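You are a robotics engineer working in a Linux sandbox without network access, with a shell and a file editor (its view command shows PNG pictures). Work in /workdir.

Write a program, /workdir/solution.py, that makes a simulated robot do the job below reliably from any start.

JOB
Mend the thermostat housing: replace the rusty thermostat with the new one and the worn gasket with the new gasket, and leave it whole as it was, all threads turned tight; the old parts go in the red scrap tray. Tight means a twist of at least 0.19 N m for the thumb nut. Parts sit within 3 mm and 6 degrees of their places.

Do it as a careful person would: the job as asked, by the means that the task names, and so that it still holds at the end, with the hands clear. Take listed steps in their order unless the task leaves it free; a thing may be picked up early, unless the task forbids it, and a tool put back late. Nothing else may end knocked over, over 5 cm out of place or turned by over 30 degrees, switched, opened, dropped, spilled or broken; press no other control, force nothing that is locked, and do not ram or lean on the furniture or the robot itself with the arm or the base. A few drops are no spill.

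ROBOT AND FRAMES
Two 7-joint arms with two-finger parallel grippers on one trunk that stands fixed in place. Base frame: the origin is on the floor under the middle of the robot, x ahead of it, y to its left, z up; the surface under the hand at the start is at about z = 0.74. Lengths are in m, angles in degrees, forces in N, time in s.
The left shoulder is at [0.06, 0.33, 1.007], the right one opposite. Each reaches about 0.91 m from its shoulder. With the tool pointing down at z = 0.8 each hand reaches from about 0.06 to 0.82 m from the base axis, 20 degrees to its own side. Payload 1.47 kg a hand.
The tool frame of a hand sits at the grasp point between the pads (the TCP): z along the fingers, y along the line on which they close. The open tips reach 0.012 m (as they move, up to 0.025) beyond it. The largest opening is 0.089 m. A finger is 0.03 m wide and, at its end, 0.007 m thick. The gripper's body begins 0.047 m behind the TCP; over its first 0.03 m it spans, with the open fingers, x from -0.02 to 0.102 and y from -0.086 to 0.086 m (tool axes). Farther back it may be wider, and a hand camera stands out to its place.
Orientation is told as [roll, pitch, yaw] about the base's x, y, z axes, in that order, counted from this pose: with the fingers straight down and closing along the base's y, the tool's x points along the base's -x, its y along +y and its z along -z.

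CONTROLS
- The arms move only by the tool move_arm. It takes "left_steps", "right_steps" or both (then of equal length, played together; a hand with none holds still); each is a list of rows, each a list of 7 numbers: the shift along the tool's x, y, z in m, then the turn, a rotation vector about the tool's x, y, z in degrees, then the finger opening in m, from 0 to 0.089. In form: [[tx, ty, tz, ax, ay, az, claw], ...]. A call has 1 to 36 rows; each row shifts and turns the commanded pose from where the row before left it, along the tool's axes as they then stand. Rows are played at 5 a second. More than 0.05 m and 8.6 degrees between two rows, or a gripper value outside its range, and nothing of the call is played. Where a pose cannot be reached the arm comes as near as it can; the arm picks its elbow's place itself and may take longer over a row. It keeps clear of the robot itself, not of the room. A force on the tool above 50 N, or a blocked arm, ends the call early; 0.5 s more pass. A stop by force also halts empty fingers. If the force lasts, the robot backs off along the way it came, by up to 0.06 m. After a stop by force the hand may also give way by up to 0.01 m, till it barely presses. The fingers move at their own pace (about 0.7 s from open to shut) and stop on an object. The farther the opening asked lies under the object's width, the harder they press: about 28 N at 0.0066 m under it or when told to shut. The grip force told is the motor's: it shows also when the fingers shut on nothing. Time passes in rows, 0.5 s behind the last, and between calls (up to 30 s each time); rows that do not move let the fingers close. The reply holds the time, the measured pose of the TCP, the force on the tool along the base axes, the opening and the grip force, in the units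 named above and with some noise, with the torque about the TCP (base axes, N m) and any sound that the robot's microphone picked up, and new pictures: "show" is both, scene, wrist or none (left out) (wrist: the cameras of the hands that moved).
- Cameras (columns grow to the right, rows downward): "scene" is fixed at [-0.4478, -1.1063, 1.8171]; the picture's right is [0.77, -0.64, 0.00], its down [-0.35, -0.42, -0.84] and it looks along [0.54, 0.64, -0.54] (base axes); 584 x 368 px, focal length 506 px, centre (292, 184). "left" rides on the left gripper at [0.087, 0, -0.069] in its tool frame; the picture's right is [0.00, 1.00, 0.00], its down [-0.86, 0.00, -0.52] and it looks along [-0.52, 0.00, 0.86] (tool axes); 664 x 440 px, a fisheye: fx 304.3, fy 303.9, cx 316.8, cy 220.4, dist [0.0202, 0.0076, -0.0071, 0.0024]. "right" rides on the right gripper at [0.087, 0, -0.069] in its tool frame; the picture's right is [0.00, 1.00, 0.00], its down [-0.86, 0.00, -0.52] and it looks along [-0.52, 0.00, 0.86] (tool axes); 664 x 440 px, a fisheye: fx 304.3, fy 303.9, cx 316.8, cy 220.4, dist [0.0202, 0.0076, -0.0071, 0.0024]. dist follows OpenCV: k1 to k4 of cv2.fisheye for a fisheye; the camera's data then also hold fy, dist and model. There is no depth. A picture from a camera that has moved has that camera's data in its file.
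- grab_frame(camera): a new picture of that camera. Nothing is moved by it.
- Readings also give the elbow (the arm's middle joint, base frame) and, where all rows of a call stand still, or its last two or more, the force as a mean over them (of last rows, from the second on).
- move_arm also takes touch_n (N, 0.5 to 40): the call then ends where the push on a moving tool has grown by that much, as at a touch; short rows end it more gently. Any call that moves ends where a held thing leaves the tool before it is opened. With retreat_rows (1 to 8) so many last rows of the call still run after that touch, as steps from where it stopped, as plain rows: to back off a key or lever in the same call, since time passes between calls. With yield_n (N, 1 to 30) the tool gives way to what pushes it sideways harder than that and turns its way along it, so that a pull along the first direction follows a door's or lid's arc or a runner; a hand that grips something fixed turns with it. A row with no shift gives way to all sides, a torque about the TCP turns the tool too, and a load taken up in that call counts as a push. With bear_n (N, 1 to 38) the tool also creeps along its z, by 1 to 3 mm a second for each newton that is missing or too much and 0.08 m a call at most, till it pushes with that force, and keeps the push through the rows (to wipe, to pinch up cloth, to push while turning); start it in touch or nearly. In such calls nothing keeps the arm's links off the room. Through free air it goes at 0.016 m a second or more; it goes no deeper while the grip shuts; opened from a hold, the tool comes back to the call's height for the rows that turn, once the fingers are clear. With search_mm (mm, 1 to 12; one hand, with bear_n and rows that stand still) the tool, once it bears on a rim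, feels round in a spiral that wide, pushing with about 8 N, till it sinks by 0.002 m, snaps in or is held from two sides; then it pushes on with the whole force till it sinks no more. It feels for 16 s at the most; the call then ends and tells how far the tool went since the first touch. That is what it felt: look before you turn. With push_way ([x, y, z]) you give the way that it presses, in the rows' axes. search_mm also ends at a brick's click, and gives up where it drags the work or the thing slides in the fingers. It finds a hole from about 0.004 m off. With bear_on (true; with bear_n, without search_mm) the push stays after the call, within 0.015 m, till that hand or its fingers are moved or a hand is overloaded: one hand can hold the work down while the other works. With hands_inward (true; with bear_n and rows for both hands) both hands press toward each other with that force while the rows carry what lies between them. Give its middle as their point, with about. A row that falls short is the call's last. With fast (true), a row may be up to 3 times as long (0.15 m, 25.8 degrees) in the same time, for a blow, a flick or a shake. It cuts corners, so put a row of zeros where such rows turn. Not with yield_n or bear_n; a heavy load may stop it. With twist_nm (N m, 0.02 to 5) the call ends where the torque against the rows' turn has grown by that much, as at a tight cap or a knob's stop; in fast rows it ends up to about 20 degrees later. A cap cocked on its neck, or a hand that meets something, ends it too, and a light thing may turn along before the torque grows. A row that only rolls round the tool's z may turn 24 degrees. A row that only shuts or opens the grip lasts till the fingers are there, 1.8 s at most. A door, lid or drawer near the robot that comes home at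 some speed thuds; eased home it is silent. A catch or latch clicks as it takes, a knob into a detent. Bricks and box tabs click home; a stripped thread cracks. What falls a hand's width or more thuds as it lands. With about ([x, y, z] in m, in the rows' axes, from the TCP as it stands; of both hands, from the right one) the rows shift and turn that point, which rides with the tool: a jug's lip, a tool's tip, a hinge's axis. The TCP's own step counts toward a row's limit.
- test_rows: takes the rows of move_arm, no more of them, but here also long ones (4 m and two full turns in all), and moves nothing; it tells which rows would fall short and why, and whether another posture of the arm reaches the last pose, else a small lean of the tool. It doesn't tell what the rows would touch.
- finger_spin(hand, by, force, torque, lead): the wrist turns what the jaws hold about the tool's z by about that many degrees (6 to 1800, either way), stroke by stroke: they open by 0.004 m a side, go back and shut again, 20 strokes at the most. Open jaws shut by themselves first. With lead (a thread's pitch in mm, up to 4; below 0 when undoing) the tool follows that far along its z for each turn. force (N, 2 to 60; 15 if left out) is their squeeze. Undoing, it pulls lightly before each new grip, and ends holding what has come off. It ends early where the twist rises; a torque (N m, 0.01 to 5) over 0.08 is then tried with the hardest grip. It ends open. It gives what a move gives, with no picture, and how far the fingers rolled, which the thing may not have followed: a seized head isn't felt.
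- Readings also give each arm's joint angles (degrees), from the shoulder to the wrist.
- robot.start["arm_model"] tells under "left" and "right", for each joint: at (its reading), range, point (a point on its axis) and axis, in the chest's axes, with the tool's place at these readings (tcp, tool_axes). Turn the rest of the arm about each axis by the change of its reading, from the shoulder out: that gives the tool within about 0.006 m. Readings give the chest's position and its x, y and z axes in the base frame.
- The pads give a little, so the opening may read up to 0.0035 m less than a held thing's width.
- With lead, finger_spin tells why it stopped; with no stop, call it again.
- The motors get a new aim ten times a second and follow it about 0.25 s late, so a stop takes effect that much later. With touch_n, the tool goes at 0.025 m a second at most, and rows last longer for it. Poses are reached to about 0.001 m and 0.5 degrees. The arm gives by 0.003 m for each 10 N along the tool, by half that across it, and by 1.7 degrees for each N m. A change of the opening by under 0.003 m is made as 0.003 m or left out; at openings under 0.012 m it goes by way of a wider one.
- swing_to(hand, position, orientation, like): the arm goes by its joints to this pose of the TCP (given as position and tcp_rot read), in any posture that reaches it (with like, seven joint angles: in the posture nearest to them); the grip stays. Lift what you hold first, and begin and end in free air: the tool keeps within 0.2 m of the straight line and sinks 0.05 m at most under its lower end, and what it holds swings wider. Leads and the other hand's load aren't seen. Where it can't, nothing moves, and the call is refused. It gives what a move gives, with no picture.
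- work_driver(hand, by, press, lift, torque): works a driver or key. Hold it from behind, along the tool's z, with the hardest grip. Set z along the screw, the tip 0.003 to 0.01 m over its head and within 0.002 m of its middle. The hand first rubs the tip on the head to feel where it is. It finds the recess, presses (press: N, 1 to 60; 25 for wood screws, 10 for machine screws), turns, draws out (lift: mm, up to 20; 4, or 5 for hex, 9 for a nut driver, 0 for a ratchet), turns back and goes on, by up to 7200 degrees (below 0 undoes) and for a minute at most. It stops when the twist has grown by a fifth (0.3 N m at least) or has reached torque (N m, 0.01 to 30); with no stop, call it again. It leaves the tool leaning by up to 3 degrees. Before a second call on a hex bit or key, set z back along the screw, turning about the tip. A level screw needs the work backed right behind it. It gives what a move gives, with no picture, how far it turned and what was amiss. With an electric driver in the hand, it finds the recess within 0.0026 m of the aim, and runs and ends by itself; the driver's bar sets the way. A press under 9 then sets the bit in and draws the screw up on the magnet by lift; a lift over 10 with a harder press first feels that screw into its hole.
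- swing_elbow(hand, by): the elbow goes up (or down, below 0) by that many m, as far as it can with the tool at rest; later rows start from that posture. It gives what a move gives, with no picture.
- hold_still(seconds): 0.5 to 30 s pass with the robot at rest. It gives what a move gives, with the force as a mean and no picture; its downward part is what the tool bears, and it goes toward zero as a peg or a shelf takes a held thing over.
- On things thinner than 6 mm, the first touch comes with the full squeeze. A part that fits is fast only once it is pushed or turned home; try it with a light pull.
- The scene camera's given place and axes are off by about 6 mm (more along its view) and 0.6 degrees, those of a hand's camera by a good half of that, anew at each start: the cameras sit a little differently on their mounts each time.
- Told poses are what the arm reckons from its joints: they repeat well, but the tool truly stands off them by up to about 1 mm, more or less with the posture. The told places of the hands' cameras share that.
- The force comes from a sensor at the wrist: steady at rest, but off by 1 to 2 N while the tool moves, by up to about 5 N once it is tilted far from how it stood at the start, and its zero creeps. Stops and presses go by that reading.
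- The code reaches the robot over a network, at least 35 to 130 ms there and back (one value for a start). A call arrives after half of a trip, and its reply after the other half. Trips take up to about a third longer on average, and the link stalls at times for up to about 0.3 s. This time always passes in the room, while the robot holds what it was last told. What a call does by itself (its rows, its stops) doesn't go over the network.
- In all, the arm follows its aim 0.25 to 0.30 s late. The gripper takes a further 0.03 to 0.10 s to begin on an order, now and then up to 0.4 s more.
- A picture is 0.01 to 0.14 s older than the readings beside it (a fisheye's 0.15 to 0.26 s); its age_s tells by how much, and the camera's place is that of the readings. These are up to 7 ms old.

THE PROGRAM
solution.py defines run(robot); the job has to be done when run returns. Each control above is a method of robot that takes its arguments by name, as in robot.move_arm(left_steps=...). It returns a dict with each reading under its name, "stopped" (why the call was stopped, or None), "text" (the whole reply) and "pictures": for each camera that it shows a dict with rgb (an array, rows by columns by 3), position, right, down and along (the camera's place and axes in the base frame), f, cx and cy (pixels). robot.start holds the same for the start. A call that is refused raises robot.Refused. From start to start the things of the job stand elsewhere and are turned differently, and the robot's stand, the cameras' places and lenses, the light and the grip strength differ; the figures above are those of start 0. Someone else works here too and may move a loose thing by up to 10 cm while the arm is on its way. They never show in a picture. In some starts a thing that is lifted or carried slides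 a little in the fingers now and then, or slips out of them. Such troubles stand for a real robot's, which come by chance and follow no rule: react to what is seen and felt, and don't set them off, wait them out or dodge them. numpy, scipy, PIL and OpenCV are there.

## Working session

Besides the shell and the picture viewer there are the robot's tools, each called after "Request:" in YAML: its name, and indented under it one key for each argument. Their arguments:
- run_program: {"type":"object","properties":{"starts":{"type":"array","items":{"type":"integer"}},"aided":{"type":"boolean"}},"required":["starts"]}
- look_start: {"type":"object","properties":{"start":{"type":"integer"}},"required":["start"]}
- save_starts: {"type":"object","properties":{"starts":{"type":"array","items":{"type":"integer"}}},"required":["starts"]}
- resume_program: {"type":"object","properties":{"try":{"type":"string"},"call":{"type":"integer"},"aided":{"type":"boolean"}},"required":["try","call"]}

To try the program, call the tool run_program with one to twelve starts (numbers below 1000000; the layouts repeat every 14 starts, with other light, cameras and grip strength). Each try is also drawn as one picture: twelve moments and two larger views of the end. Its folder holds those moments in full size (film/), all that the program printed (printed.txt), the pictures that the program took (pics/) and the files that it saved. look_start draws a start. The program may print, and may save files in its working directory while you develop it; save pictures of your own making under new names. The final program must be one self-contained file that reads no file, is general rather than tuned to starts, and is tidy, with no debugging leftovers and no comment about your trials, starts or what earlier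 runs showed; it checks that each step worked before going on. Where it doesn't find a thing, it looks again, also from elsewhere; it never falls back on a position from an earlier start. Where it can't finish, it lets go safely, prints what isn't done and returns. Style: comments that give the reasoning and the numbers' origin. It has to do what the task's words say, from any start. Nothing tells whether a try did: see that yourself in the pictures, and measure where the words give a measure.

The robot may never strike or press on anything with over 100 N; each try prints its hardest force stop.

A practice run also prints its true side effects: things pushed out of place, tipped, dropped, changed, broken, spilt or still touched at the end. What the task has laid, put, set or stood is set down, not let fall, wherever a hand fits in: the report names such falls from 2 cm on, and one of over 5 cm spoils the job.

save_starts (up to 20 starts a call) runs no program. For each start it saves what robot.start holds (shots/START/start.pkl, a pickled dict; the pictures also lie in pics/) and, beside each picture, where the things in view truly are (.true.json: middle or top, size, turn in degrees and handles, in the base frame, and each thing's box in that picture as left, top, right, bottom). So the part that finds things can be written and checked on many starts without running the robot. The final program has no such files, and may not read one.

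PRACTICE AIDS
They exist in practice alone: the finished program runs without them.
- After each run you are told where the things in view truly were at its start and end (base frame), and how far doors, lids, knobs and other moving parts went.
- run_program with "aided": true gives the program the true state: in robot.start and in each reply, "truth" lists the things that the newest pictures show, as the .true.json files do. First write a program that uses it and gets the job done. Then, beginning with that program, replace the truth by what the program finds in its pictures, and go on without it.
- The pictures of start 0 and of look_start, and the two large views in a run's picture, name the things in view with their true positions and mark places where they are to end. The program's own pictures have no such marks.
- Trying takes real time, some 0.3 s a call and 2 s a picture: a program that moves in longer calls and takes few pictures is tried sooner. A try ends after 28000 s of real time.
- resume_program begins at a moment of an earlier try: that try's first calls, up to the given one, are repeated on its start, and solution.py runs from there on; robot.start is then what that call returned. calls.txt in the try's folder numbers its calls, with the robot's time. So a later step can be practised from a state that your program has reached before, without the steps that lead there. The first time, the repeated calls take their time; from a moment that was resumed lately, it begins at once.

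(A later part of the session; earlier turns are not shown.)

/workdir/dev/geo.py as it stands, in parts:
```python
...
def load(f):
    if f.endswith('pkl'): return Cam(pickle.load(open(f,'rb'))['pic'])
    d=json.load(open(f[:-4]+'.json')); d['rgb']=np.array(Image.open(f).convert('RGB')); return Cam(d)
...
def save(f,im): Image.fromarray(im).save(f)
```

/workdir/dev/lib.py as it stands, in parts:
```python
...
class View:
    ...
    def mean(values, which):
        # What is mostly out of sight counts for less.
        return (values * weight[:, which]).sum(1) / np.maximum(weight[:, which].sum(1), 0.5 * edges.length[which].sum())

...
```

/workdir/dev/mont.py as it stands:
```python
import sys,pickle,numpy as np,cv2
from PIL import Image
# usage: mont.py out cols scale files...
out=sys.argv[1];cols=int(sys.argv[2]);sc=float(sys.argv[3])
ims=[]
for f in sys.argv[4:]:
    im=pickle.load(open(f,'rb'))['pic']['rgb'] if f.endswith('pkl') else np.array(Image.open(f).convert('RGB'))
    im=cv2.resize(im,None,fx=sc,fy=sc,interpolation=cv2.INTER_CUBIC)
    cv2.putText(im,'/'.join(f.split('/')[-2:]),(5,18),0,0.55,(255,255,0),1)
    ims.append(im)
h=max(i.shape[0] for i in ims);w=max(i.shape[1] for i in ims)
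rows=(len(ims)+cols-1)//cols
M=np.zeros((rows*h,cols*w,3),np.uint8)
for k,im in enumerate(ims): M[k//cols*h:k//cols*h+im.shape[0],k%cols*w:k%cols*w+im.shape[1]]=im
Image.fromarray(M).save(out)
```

View /workdir/runs/044_start332/film.png

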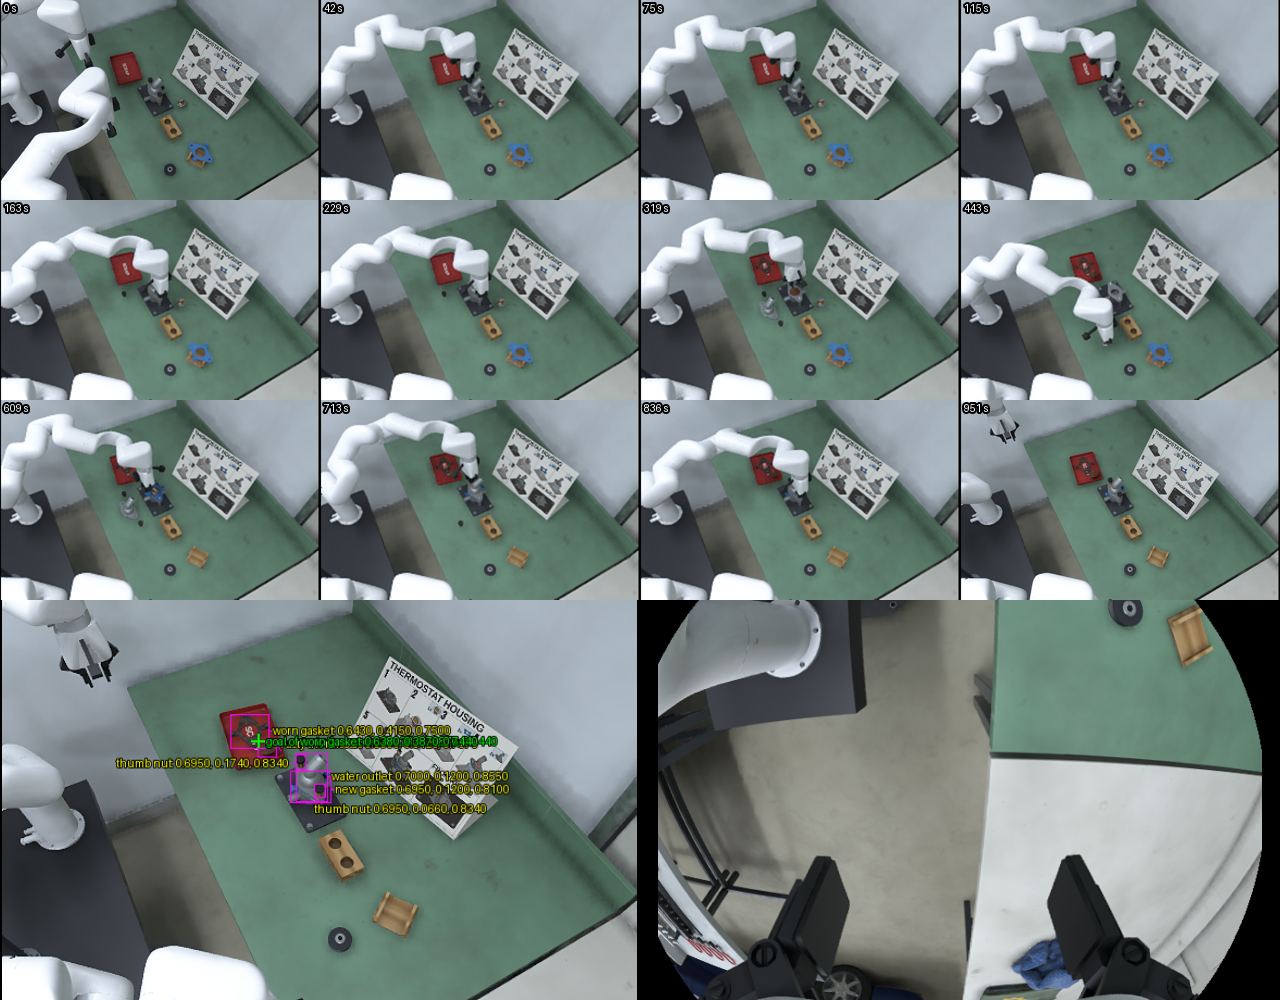

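```bash
cd /workdir/dev; cat > t52.py <<'EOF'
import glob,json,sys,numpy as np,cv2
from PIL import Image
H={324:(.645,.02),325:(.545,-.03),326:(.595,.17),327:(.545,-.03),328:(.645,.17),329:(.645,.17),330:(.595,.07),331:(.595,-.03),332:(.695,.12),333:(.595,.02),334:(.695,.17),335:(.645,-.03)}
ims=[]
for st,(x,y) in H.items():
    best=None
    for f in sorted(glob.glob(f'/workdir/runs/044_start{st}/pics/*.json')):
        c=json.load(open(f))
        if 'dist' not in c: continue
        d=np.array([x,y,0.80])-c['position']; p=np.array([d@c['right'],d@c['down'],d@c['along']])
        if np.linalg.norm(d)>0.25: continue
        r=np.hypot(*p[:2]); a=np.arctan2(r,p[2]); uv=np.array([c['cx'],c['cy']])+c['f']*a*p[:2]/r
        im=np.array(Image.open(f[:-4]+'png').convert('RGB'))
        crop=cv2.warpAffine(im,np.array([[1.4,0,160-1.4*uv[0]],[0,1.4,160-1.4*uv[1]]]),(320,320),flags=cv2.INTER_CUBIC)
        g=crop.astype(float); blue=((g[...,2]>1.5*g[...,0]+10)&(g[...,2]>1.15*g[...,1])).mean()
        if blue>0.09: best=(crop,f)
    cv2.putText(best[0],f'{st} '+best[1].split('/')[-1][:3],(5,18),0,0.55,(255,255,0),1); ims.append(best[0])
Image.fromarray(np.vstack([np.hstack(ims[k:k+4]) for k in (0,4,8)])).save('/tmp/seat.png')
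EOF
python3 t52.py; cat /tmp/t51a.txt /tmp/t51b.txt | python3 -c "
import sys,re
n=0
for l in sys.stdin:
    m=re.findall(r's(-?[\d.]+) err +(\S+) tilt +(-?\d+)',l)
    if len(m)==2:
        n+=1
        (s0,e0,t0),(s1,e1,t1)=[tuple(map(float,x)) for x in m]
        if abs(s0-s1)>0.1 or abs(e0-e1)>3 or abs(t0-t1)>8: print(l.rstrip())
print(n)"
```

```text
031_start9/225r      water outlet      0 z 23 tilt 115 s0.34 err 844 tilt  90 10s | s0.41 err 858 tilt  89 10s
039_start241/139l    water outlet      0 z 754 tilt  42 s0.48 err 348 tilt   0 16s | s0.52 err 420 tilt   0  9s
031_start4/370l      water outlet      0 z 794 tilt   6 s1.15 err   1 tilt   6  9s | s1.28 err   1 tilt   6 10s
031_start4/374l      water outlet      1 z 794 tilt   6 s1.19 err   0 tilt   6  5s | s1.32 err   1 tilt   6  5s
135
```

View /tmp/seat.png

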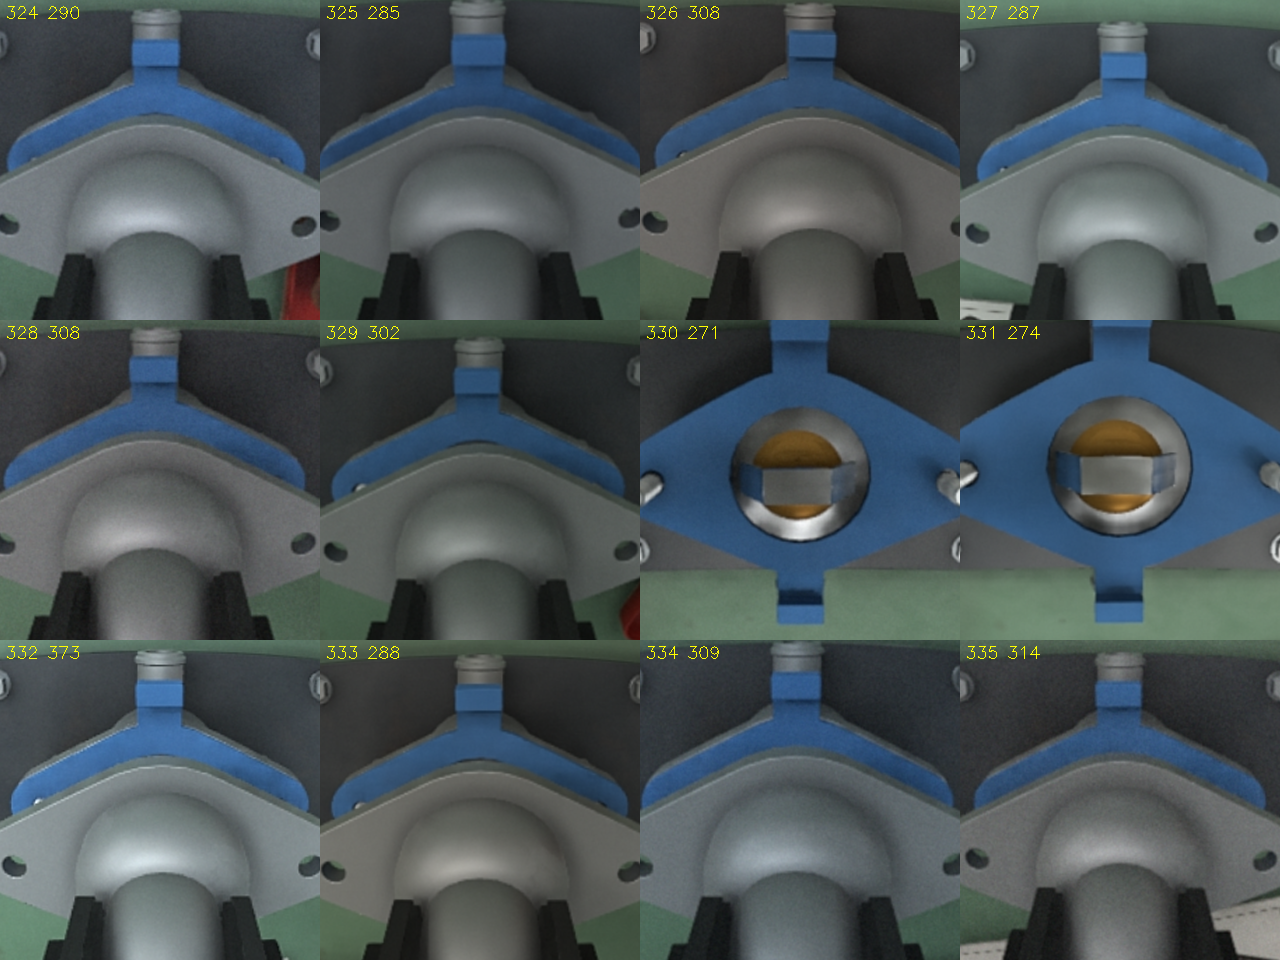

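```bash
cd /workdir/dev; sed -i 's/if blue>0.09:/if blue>0.22:/' t52.py; python3 t52.py
```

```text
(no output)
```

View /tmp/seat.png

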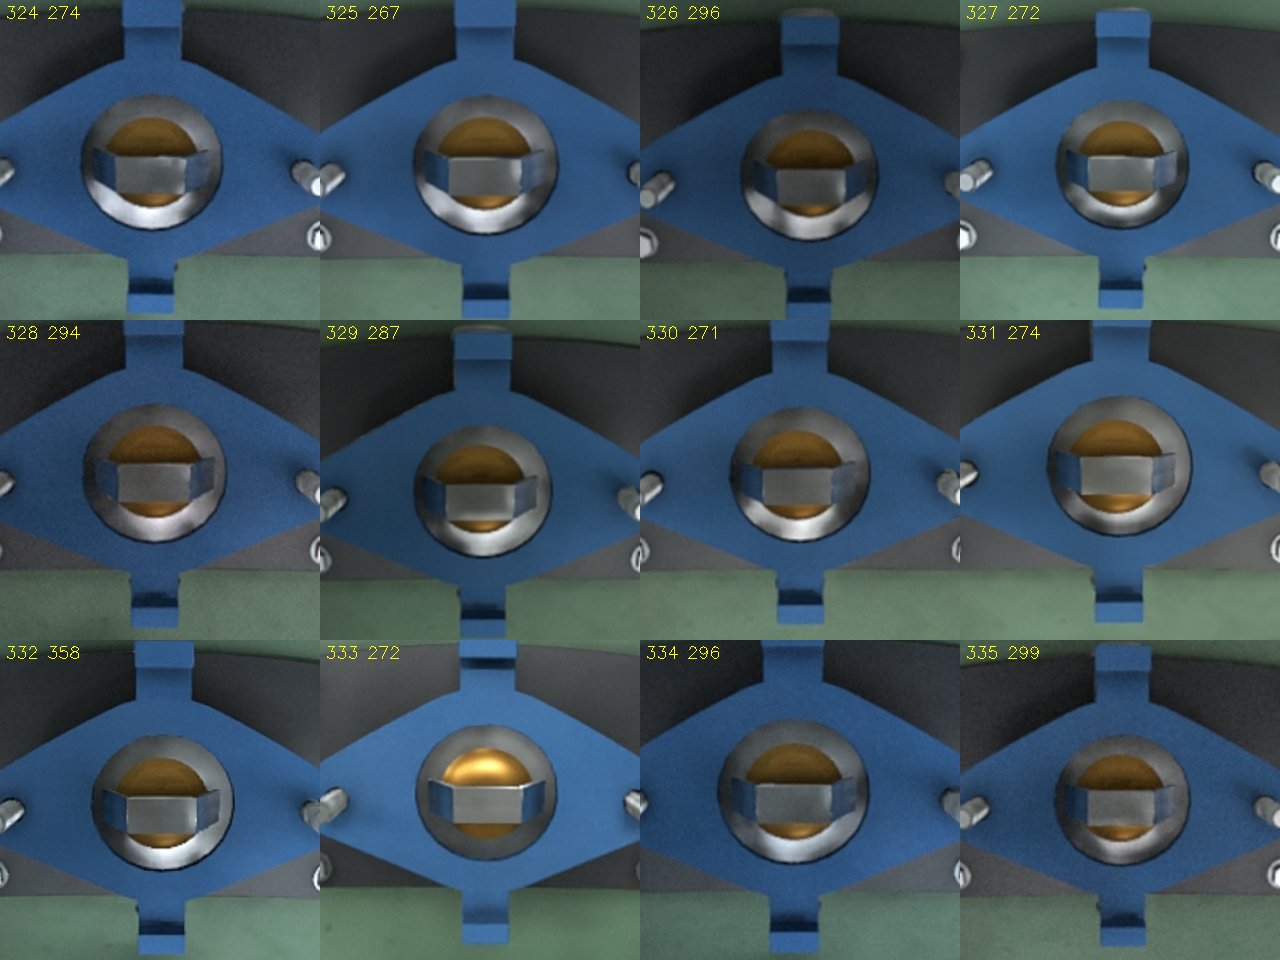

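```bash
cd /workdir/runs; python3 - <<'EOF'
import glob,json
for st in (329,333):
    T={int(l.split()[0]):float(l.split()[1]) for l in open(f'044_start{st}/calls.txt')}
    print(st)
    for f in sorted(glob.glob(f'044_start{st}/pics/*.json')):
        c=json.load(open(f)); n=int(f.split('/')[-1][:3]); print(f.split('/')[-1][:-5],[round(x,2) for x in c['position']],end=' | ')
    print()
EOF
```

```text
329
000_left [0.29, 0.27, 1.21] | 000_right [0.37, -0.05, 1.2] | 000_scene [0.16, 0.69, 1.61] | 004_left [0.62, 0.09, 1.03] | 007_left [0.67, 0.25, 1.03] | 012_left [0.67, 0.31, 0.99] | 078_left [0.57, 0.35, 0.91] | 085_left [0.58, 0.36, 0.9] | 089_left [0.72, 0.16, 0.99] | 145_left [0.55, 0.11, 0.91] | 152_left [0.56, 0.11, 0.9] | 155_left [0.56, 0.17, 1.0] | 167_left [0.46, 0.36, 0.93] | 174_left [0.46, 0.36, 0.93] | 179_left [0.68, 0.17, 0.95] | 191_left [0.79, 0.36, 0.89] | 197_left [0.79, 0.36, 0.9] | 200_left [0.64, 0.1, 0.97] | 210_left [0.82, 0.45, 0.94] | 217_left [0.82, 0.45, 0.94] | 219_left [0.54, -0.04, 0.92] | 230_left [0.65, 0.08, 0.98] | 233_left [0.65, 0.08, 0.91] | 239_left [0.64, 0.08, 0.96] | 242_right [0.67, 0.07, 1.02] | 244_right [0.55, 0.2, 1.02] | 248_right [0.79, -0.24, 0.93] | 257_right [0.46, -0.1, 0.92] | 264_right [0.46, -0.1, 0.92] | 267_left [0.48, -0.12, 0.89] | 276_left [0.68, 0.17, 0.94] | 279_left [0.68, 0.17, 0.93] | 287_left [0.68, 0.17, 0.96] | 291_left [0.46, 0.36, 0.93] | 302_left [0.56, 0.17, 0.98] | 305_left [0.56, 0.17, 0.96] | 311_left [0.56, 0.17, 1.0] | 316_left [0.45, 0.23, 0.91] | 326_left [0.58, 0.29, 0.96] | 329_left [0.58, 0.29, 0.94] | 382_left [0.49, 0.21, 0.91] | 391_left [0.43, 0.05, 1.03] | 393_left [0.51, 0.21, 1.03] | 396_left [0.39, -0.0, 0.93] | 398_left [0.49, 0.14, 0.92] | 401_left [0.49, 0.14, 0.91] | 412_left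 [0.6, 0.19, 0.96] | 415_left [0.6, 0.19, 0.94] | 466_left [0.6, 0.3, 0.99] | 484_left [0.62, 0.2, 0.99] | 
333
000_left [0.33, 0.21, 1.16] | 000_right [0.27, -0.15, 1.24] | 000_scene [0.35, -0.64, 1.7] | 004_left [0.55, -0.05, 1.03] | 007_left [0.64, 0.1, 1.03] | 012_left [0.62, 0.16, 0.99] | 077_left [0.45, 0.18, 0.91] | 084_left [0.46, 0.19, 0.9] | 089_left [0.57, 0.05, 0.99] | 147_left [0.45, -0.11, 0.91] | 153_left [0.45, -0.11, 0.9] | 158_left [0.51, 0.02, 1.0] | 170_left [0.66, 0.19, 0.93] | 176_left [0.71, 0.3, 0.95] | 183_left [0.71, 0.3, 0.97] | 186_left [0.56, 0.02, 0.95] | 198_left [0.46, 0.25, 0.89] | 205_left [0.47, 0.26, 0.9] | 207_left [0.59, -0.07, 0.96] | 215_left [0.55, 0.33, 0.93] | 221_left [0.54, 0.33, 0.93] | 223_left [0.46, -0.18, 0.92] | 234_left [0.6, -0.07, 0.98] | 237_left [0.59, -0.07, 0.91] | 246_left [0.6, -0.07, 0.96] | 249_right [0.64, -0.05, 1.03] | 251_right [0.55, 0.09, 1.03] | 255_right [0.51, -0.37, 0.89] | 263_right [0.56, 0.02, 0.94] | 266_right [0.56, 0.02, 0.93] | 272_right [0.56, 0.02, 0.95] | 276_left [0.71, 0.28, 0.93] | 288_left [0.51, 0.02, 0.98] | 291_left [0.51, 0.02, 0.96] | 299_left [0.51, 0.02, 1.0] | 304_left [0.35, 0.08, 0.91] | 311_left [0.55, 0.15, 0.96] | 314_left [0.55, 0.15, 0.94] | 362_left [0.45, -0.11, 0.91] | 373_left [0.57, 0.05, 0.96] | 376_left [0.57, 0.05, 0.94] | 425_left [0.57, 0.16, 0.99] | 447_left [0.57, 0.05, 0.99] | 
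```

```bash
cd /workdir/runs; python3 ../dev/mont.py /tmp/odd.png 3 0.64 044_start329/pics/{152,382,391,393,396,398}_left.png 044_start333/pics/{170,176,183}_left.png; sed -n 378,392p 044_start329/calls.txt | tr '\n' ';'; echo; sed -n 166,184p 044_start333/calls.txt | tr '\n' ';'
```

```text
378 743.2 s move_arm;379 745.0 s move_arm;380 748.3 s move_arm;381 749.4 s move_arm;382 753.0 s move_arm;383 754.3 s move_arm;384 758.0 s move_arm;385 759.0 s move_arm;386 762.7 s move_arm;387 764.0 s move_arm;388 767.4 s move_arm;389 768.4 s move_arm;390 772.1 s move_arm;391 773.5 s move_arm;392 776.7 s move_arm;
166 321.1 s move_arm;167 322.1 s move_arm;168 324.9 s move_arm;169 325.6 s move_arm;170 329.9 s swing_to;171 330.6 s move_arm;172 331.8 s move_arm;173 334.2 s move_arm;174 335.8 s move_arm;175 337.0 s move_arm;176 341.1 s move_arm;177 343.2 s swing_to;178 344.0 s move_arm;179 345.0 s move_arm;180 347.6 s move_arm;181 349.4 s move_arm;182 350.4 s move_arm;183 353.2 s move_arm;184 354.0 s move_arm;
```

View /tmp/odd.png

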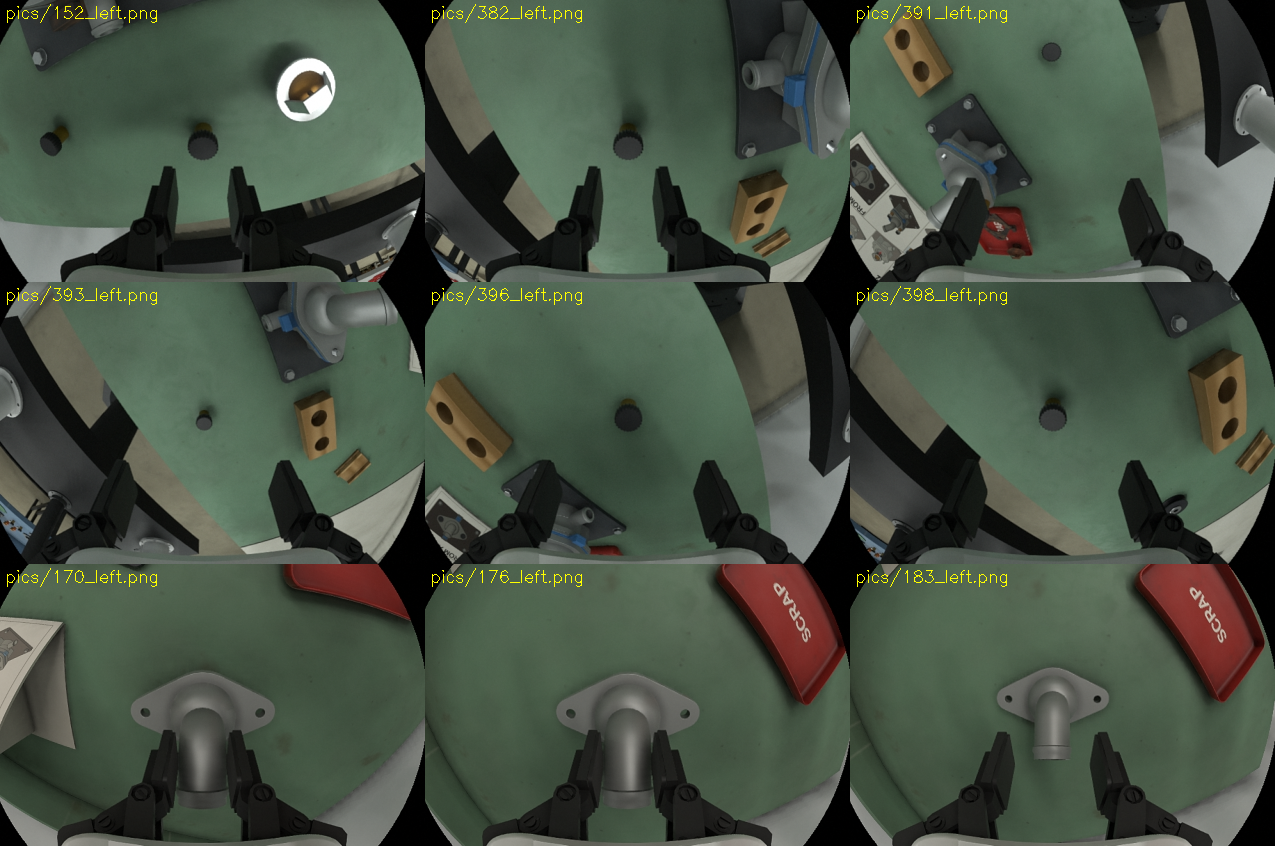

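```bash
cd /workdir; cp solution.py dev/final_044.py; cat > solution.py <<'EOF'
import numpy as np
def run(robot):
    s=robot.start
    print({k:s[k] for k in s if k.startswith('left_')})
    for k in range(6):
        r=robot.move_arm(left_steps=[[0,0,0.0047,0,0,0,0.0239]]*(10 if k==0 else 1),touch_n=5,show='both' if k==0 else 'none')
        print(r['t'],r['left_position'],r['left_tcp_rot'],r['left_force'],r['left_torque'],r['left_width'],r['stopped'])
        if k==0: print([ (t['name'],t.get('centre'),t.get('tilt')) for t in r.get('truth',[])])
        if r['stopped']: break
EOF
```

```text
(no output)
```

Request:
resume_program:
  try: "044_start333"
  call: 172
  aided: true

```text
start 333: the program ran to its end; ended at 338 s after 5 calls; force stops 0; side effects: stat old is still touched; picture: runs/045_start333/film.png
truly, at the start (base frame, m): new thermostat middle [0.426, -0.1, 0.763], turned -71.0 degrees; new gasket middle [0.556, -0.389, 0.757], turned 34.0 degrees; water outlet middle [0.6, 0.02, 0.855], turned -90.0 degrees; thumb nut middle [0.595, 0.074, 0.834], turned -90.0 degrees; thumb nut middle [0.595, -0.034, 0.834], turned -90.0 degrees; worn gasket middle [0.595, 0.02, 0.81], turned -90.0 degrees; red scrap tray top [0.484, 0.298, 0.744], turned -59.0 degrees; red scrap tray middle [0.484, 0.298, 0.752], turned -59.0 degrees
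truly, at the end (base frame, m): new thermostat middle [0.426, -0.1, 0.763], turned -71.0 degrees; new gasket middle [0.556, -0.389, 0.757], turned 34.0 degrees; water outlet middle [0.733, 0.367, 0.787], turned -15.0 degrees; thumb nut middle [0.43, 0.1, 0.756], turned 65.0 degrees; thumb nut middle [0.451, -0.201, 0.756], turned 80.0 degrees; rusty thermostat middle [0.596, 0.02, 0.798], turned -90.0 degrees; worn gasket middle [0.493, 0.271, 0.75], turned -59.0 degrees; red scrap tray top [0.484, 0.298, 0.744], turned -59.0 degrees; drilled block middle [0.575, -0.19, 0.756], turned -90.0 degrees; red scrap tray middle [0.484, 0.298, 0.752], turned -59.0 degrees; thermostat leaflet middle [0.883, -0.115, 0.873], turned -75.0 degrees; belt pulley middle [0.467, -0.38, 0.749], turned -92.0 degrees; ribbed board middle [0.586, -0.356, 0.748], turned -80.0 degrees
{'left_position': [0.5944, 0.0216, 0.8884], 'left_tcp_rot': [0.0, 0.0, 90.0], 'left_force': [0.3, 0.1, 0.7], 'left_torque': [-0.02, 0.03, -0.02], 'left_width': 0.03, 'left_gripper_force': 0.1, 'left_joint angles': [30.1, 32.5, -0.2, 85.2, 0.1, 62.3, -60.0], 'left_elbow': [0.235, 0.2291, 1.2259]}
334.4 [0.5945, 0.0214, 0.8417] [0.0, 0.0, 90.0] [0.3, -0.1, 0.6] [0.02, 0.03, -0.02] 0.0239 None
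[('new thermostat', [0.426, -0.1, 0.763], 0), ('new gasket', [0.556, -0.389, 0.757], 12), ('water outlet', [0.733, 0.367, 0.787], 0), ('thumb nut', [0.43, 0.1, 0.756], 0), ('thumb nut', [0.451, -0.201, 0.756], 0), ('rusty thermostat', [0.595, 0.02, 0.798], 0), ('worn gasket', [0.493, 0.271, 0.75], 0), ('red scrap tray', None, None), ('drilled block', [0.575, -0.19, 0.756], 0), ('thermostat leaflet', [0.883, -0.115, 0.873], 0), ('red scrap tray', [0.484, 0.298, 0.752], 0), ('belt pulley', [0.467, -0.38, 0.749], 0), ('ribbed board', [0.586, -0.356, 0.748], 0)]
335.2 [0.5948, 0.0213, 0.8377] [0.0, 0.0, 90.0] [0.4, 0.0, 0.7] [0.01, 0.06, -0.02] 0.0239 None
336.0 [0.5946, 0.0215, 0.8324] [0.0, 0.0, 90.0] [0.3, -0.1, 0.7] [0.01, 0.04, -0.01] 0.0239 None
336.8 [0.5949, 0.0214, 0.8284] [0.0, 0.0, 90.0] [0.2, 0.1, 2.0] [0.01, 0.03, -0.01] 0.0244 None
337.8 [0.5952, 0.0213, 0.8285] [0.0, 0.0, 90.0] [0.5, 0.0, 1.3] [-0.02, 0.03, -0.01] 0.0244 stopped in row 1 (left hand): the force on the tool changed by as much as was asked; the commanded pose now lies on the row's line, as far along as the tool got
```

```bash
cd /workdir; cp dev/final_044.py solution.py; ls runs/045_start333/pics | tail -8; cat runs/045_start333/printed.txt
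```

```text
210_left.json
210_left.png
210_scene.json
210_scene.png
{'left_position': [0.5944, 0.0216, 0.8884], 'left_tcp_rot': [0.0, 0.0, 90.0], 'left_force': [0.3, 0.1, 0.7], 'left_torque': [-0.02, 0.03, -0.02], 'left_width': 0.03, 'left_gripper_force': 0.1, 'left_joint angles': [30.1, 32.5, -0.2, 85.2, 0.1, 62.3, -60.0], 'left_elbow': [0.235, 0.2291, 1.2259]}
334.4 [0.5945, 0.0214, 0.8417] [0.0, 0.0, 90.0] [0.3, -0.1, 0.6] [0.02, 0.03, -0.02] 0.0239 None
[('new thermostat', [0.426, -0.1, 0.763], 0), ('new gasket', [0.556, -0.389, 0.757], 12), ('water outlet', [0.733, 0.367, 0.787], 0), ('thumb nut', [0.43, 0.1, 0.756], 0), ('thumb nut', [0.451, -0.201, 0.756], 0), ('rusty thermostat', [0.595, 0.02, 0.798], 0), ('worn gasket', [0.493, 0.271, 0.75], 0), ('red scrap tray', None, None), ('drilled block', [0.575, -0.19, 0.756], 0), ('thermostat leaflet', [0.883, -0.115, 0.873], 0), ('red scrap tray', [0.484, 0.298, 0.752], 0), ('belt pulley', [0.467, -0.38, 0.749], 0), ('ribbed board', [0.586, -0.356, 0.748], 0)]
335.2 [0.5948, 0.0213, 0.8377] [0.0, 0.0, 90.0] [0.4, 0.0, 0.7] [0.01, 0.06, -0.02] 0.0239 None
336.0 [0.5946, 0.0215, 0.8324] [0.0, 0.0, 90.0] [0.3, -0.1, 0.7] [0.01, 0.04, -0.01] 0.0239 None
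336.8 [0.5949, 0.0214, 0.8284] [0.0, 0.0, 90.0] [0.2, 0.1, 2.0] [0.01, 0.03, -0.01] 0.0244 None
337.8 [0.5952, 0.0213, 0.8285] [0.0, 0.0, 90.0] [0.5, 0.0, 1.3] [-0.02, 0.03, -0.01] 0.0244 stopped in row 1 (left hand): the force on the tool changed by as much as was asked; the commanded pose now lies on the row's line, as far along as the tool got
```

```bash
cd /workdir/runs; sed -n 118,174p 044_start333/calls.txt | awk '{d=$2-p; p=$2; printf "%s %s %.1f %s\n",$1,$2,d,$4}' | column -c 160
```

```text
bash: column: command not found
```

```bash
cd /workdir/runs; sed -n 118,174p 044_start333/calls.txt | awk '{d=$2-p; p=$2; printf "%s %.1f %s | ",$1,d,substr($4,1,2)}'; echo; cd ../dev; cat > /tmp/probe.py <<'EOF'
import numpy as np
def run(robot):
    s=robot.start
    print({k:s[k] for k in s if k.startswith('left_')})
    for k in range(6):
        r=robot.move_arm(left_steps=[[0,0,0.0047,0,0,0,0.0239]]*(10 if k==0 else 1),touch_n=5,show='both' if k==0 else 'none')
        print(r['t'],r['left_position'],r['left_tcp_rot'],r['left_force'],r['left_torque'],r['left_width'],r['left_joint angles'],r['stopped'])
        if k==0: print([ (t['name'],t.get('centre'),t.get('tilt')) for t in r.get('truth',[])])
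        if r['stopped']: break
EOF
```

```text
118 238.2 mo | 119 2.6 mo | 120 2.2 mo | 121 1.0 mo | 122 2.8 mo | 123 0.8 mo | 124 1.3 mo | 125 1.3 sw | 126 6.5 sw | 127 0.9 mo | 128 1.2 mo | 129 1.0 mo | 130 1.0 mo | 131 1.0 mo | 132 2.4 mo | 133 1.6 mo | 134 1.2 mo | 135 3.3 mo | 136 1.3 sw | 137 0.9 sw | 138 1.6 mo | 139 1.2 mo | 140 2.6 mo | 141 2.5 mo | 142 2.1 sw | 143 0.8 mo | 144 0.9 mo | 145 3.4 mo | 146 1.2 mo | 147 1.0 mo | 148 2.8 mo | 149 0.8 mo | 150 2.9 mo | 151 1.7 sw | 152 1.6 mo | 153 1.2 mo | 154 1.0 mo | 155 0.9 mo | 156 1.0 mo | 157 2.4 mo | 158 1.6 mo | 159 1.0 mo | 160 2.8 mo | 161 2.1 sw | 162 0.9 sw | 163 0.8 mo | 164 1.2 mo | 165 2.6 mo | 166 2.0 mo | 167 1.0 mo | 168 2.8 mo | 169 0.7 mo | 170 4.3 sw | 171 0.7 mo | 172 1.2 mo | 173 2.4 mo | 174 1.6 mo | 
```

```bash
cp /tmp/probe.py /workdir/solution.py
```

```text
(no output)
```

Request:
resume_program:
  try: "044_start333"
  call: 139
  aided: true

```text
start 333: the program ran to its end; ended at 278 s after 1 calls; force stops 0; side effects: stat outlet is still touched; picture: runs/046_start333/film.png
truly, at the start (base frame, m): new thermostat middle [0.426, -0.1, 0.763], turned -71.0 degrees; new gasket middle [0.556, -0.389, 0.757], turned 34.0 degrees; water outlet middle [0.6, 0.02, 0.855], turned -90.0 degrees; thumb nut middle [0.595, 0.074, 0.834], turned -90.0 degrees; thumb nut middle [0.595, -0.034, 0.834], turned -90.0 degrees; worn gasket middle [0.595, 0.02, 0.81], turned -90.0 degrees; red scrap tray top [0.484, 0.298, 0.744], turned -59.0 degrees; red scrap tray middle [0.484, 0.298, 0.752], turned -59.0 degrees
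truly, at the end (base frame, m): new thermostat middle [0.426, -0.1, 0.763], turned -71.0 degrees; new gasket middle [0.556, -0.389, 0.757], turned 34.0 degrees; water outlet middle [0.733, 0.232, 0.787], turned -60.0 degrees; thumb nut middle [0.43, 0.1, 0.756], turned 65.0 degrees; thumb nut middle [0.451, -0.201, 0.756], turned 80.0 degrees; rusty thermostat middle [0.595, 0.02, 0.798], turned -90.0 degrees; worn gasket middle [0.595, 0.02, 0.81], turned -90.0 degrees; red scrap tray top [0.484, 0.298, 0.744], turned -59.0 degrees; red scrap tray middle [0.484, 0.298, 0.752], turned -59.0 degrees; thermostat leaflet middle [0.883, -0.115, 0.873], turned -75.0 degrees; belt pulley middle [0.467, -0.38, 0.749], turned -92.0 degrees
{'left_position': [0.735, 0.2342, 0.8654], 'left_tcp_rot': [-0.2, 9.3, 30.0], 'left_force': [0.2, 0.0, 0.9], 'left_torque': [0.01, 0.02, -0.02], 'left_width': 0.0332, 'left_gripper_force': 23.0, 'left_joint angles': [5.0, 65.5, 3.7, 31.1, 2.4, 90.8, -143.3], 'left_elbow': [0.347, 0.3011, 1.0809]}
277.9 [0.7309, 0.2314, 0.8308] [-0.1, 9.3, 30.0] [-0.3, 0.2, 0.7] [0.0, 0.03, -0.01] 0.0332 [4.8, 62.2, 4.0, 42.8, 2.2, 82.5, -143.5] stopped in row 10 (left hand): the force on the tool changed by as much as was asked; the commanded pose now lies on the row's line, as far along as the tool got
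[('new thermostat', [0.426, -0.1, 0.763], 0), ('new gasket', [0.556, -0.389, 0.757], 12), ('water outlet', [0.733, 0.232, 0.787], 0), ('thumb nut', [0.43, 0.1, 0.756], 0), ('thumb nut', [0.451, -0.201, 0.756], 0), ('rusty thermostat', [0.595, 0.02, 0.798], 0), ('worn gasket', [0.595, 0.02, 0.81], 0), ('red scrap tray', None, None), ('red scrap tray', [0.484, 0.298, 0.752], 0), ('thermostat leaflet', [0.883, -0.115, 0.873], 0), ('belt pulley', [0.467, -0.38, 0.749], 0)]
```

```bash
cd /workdir; cp dev/final_044.py solution.py; ls runs/046_start333/pics | tail -8
```

```text
174_left.json
174_left.png
174_scene.json
174_scene.png
```

```bash
cd /workdir; cmp solution.py dev/lib.py && cmp solution.py runs/044_start324/solution.py && echo identical
```

```text
identical
```

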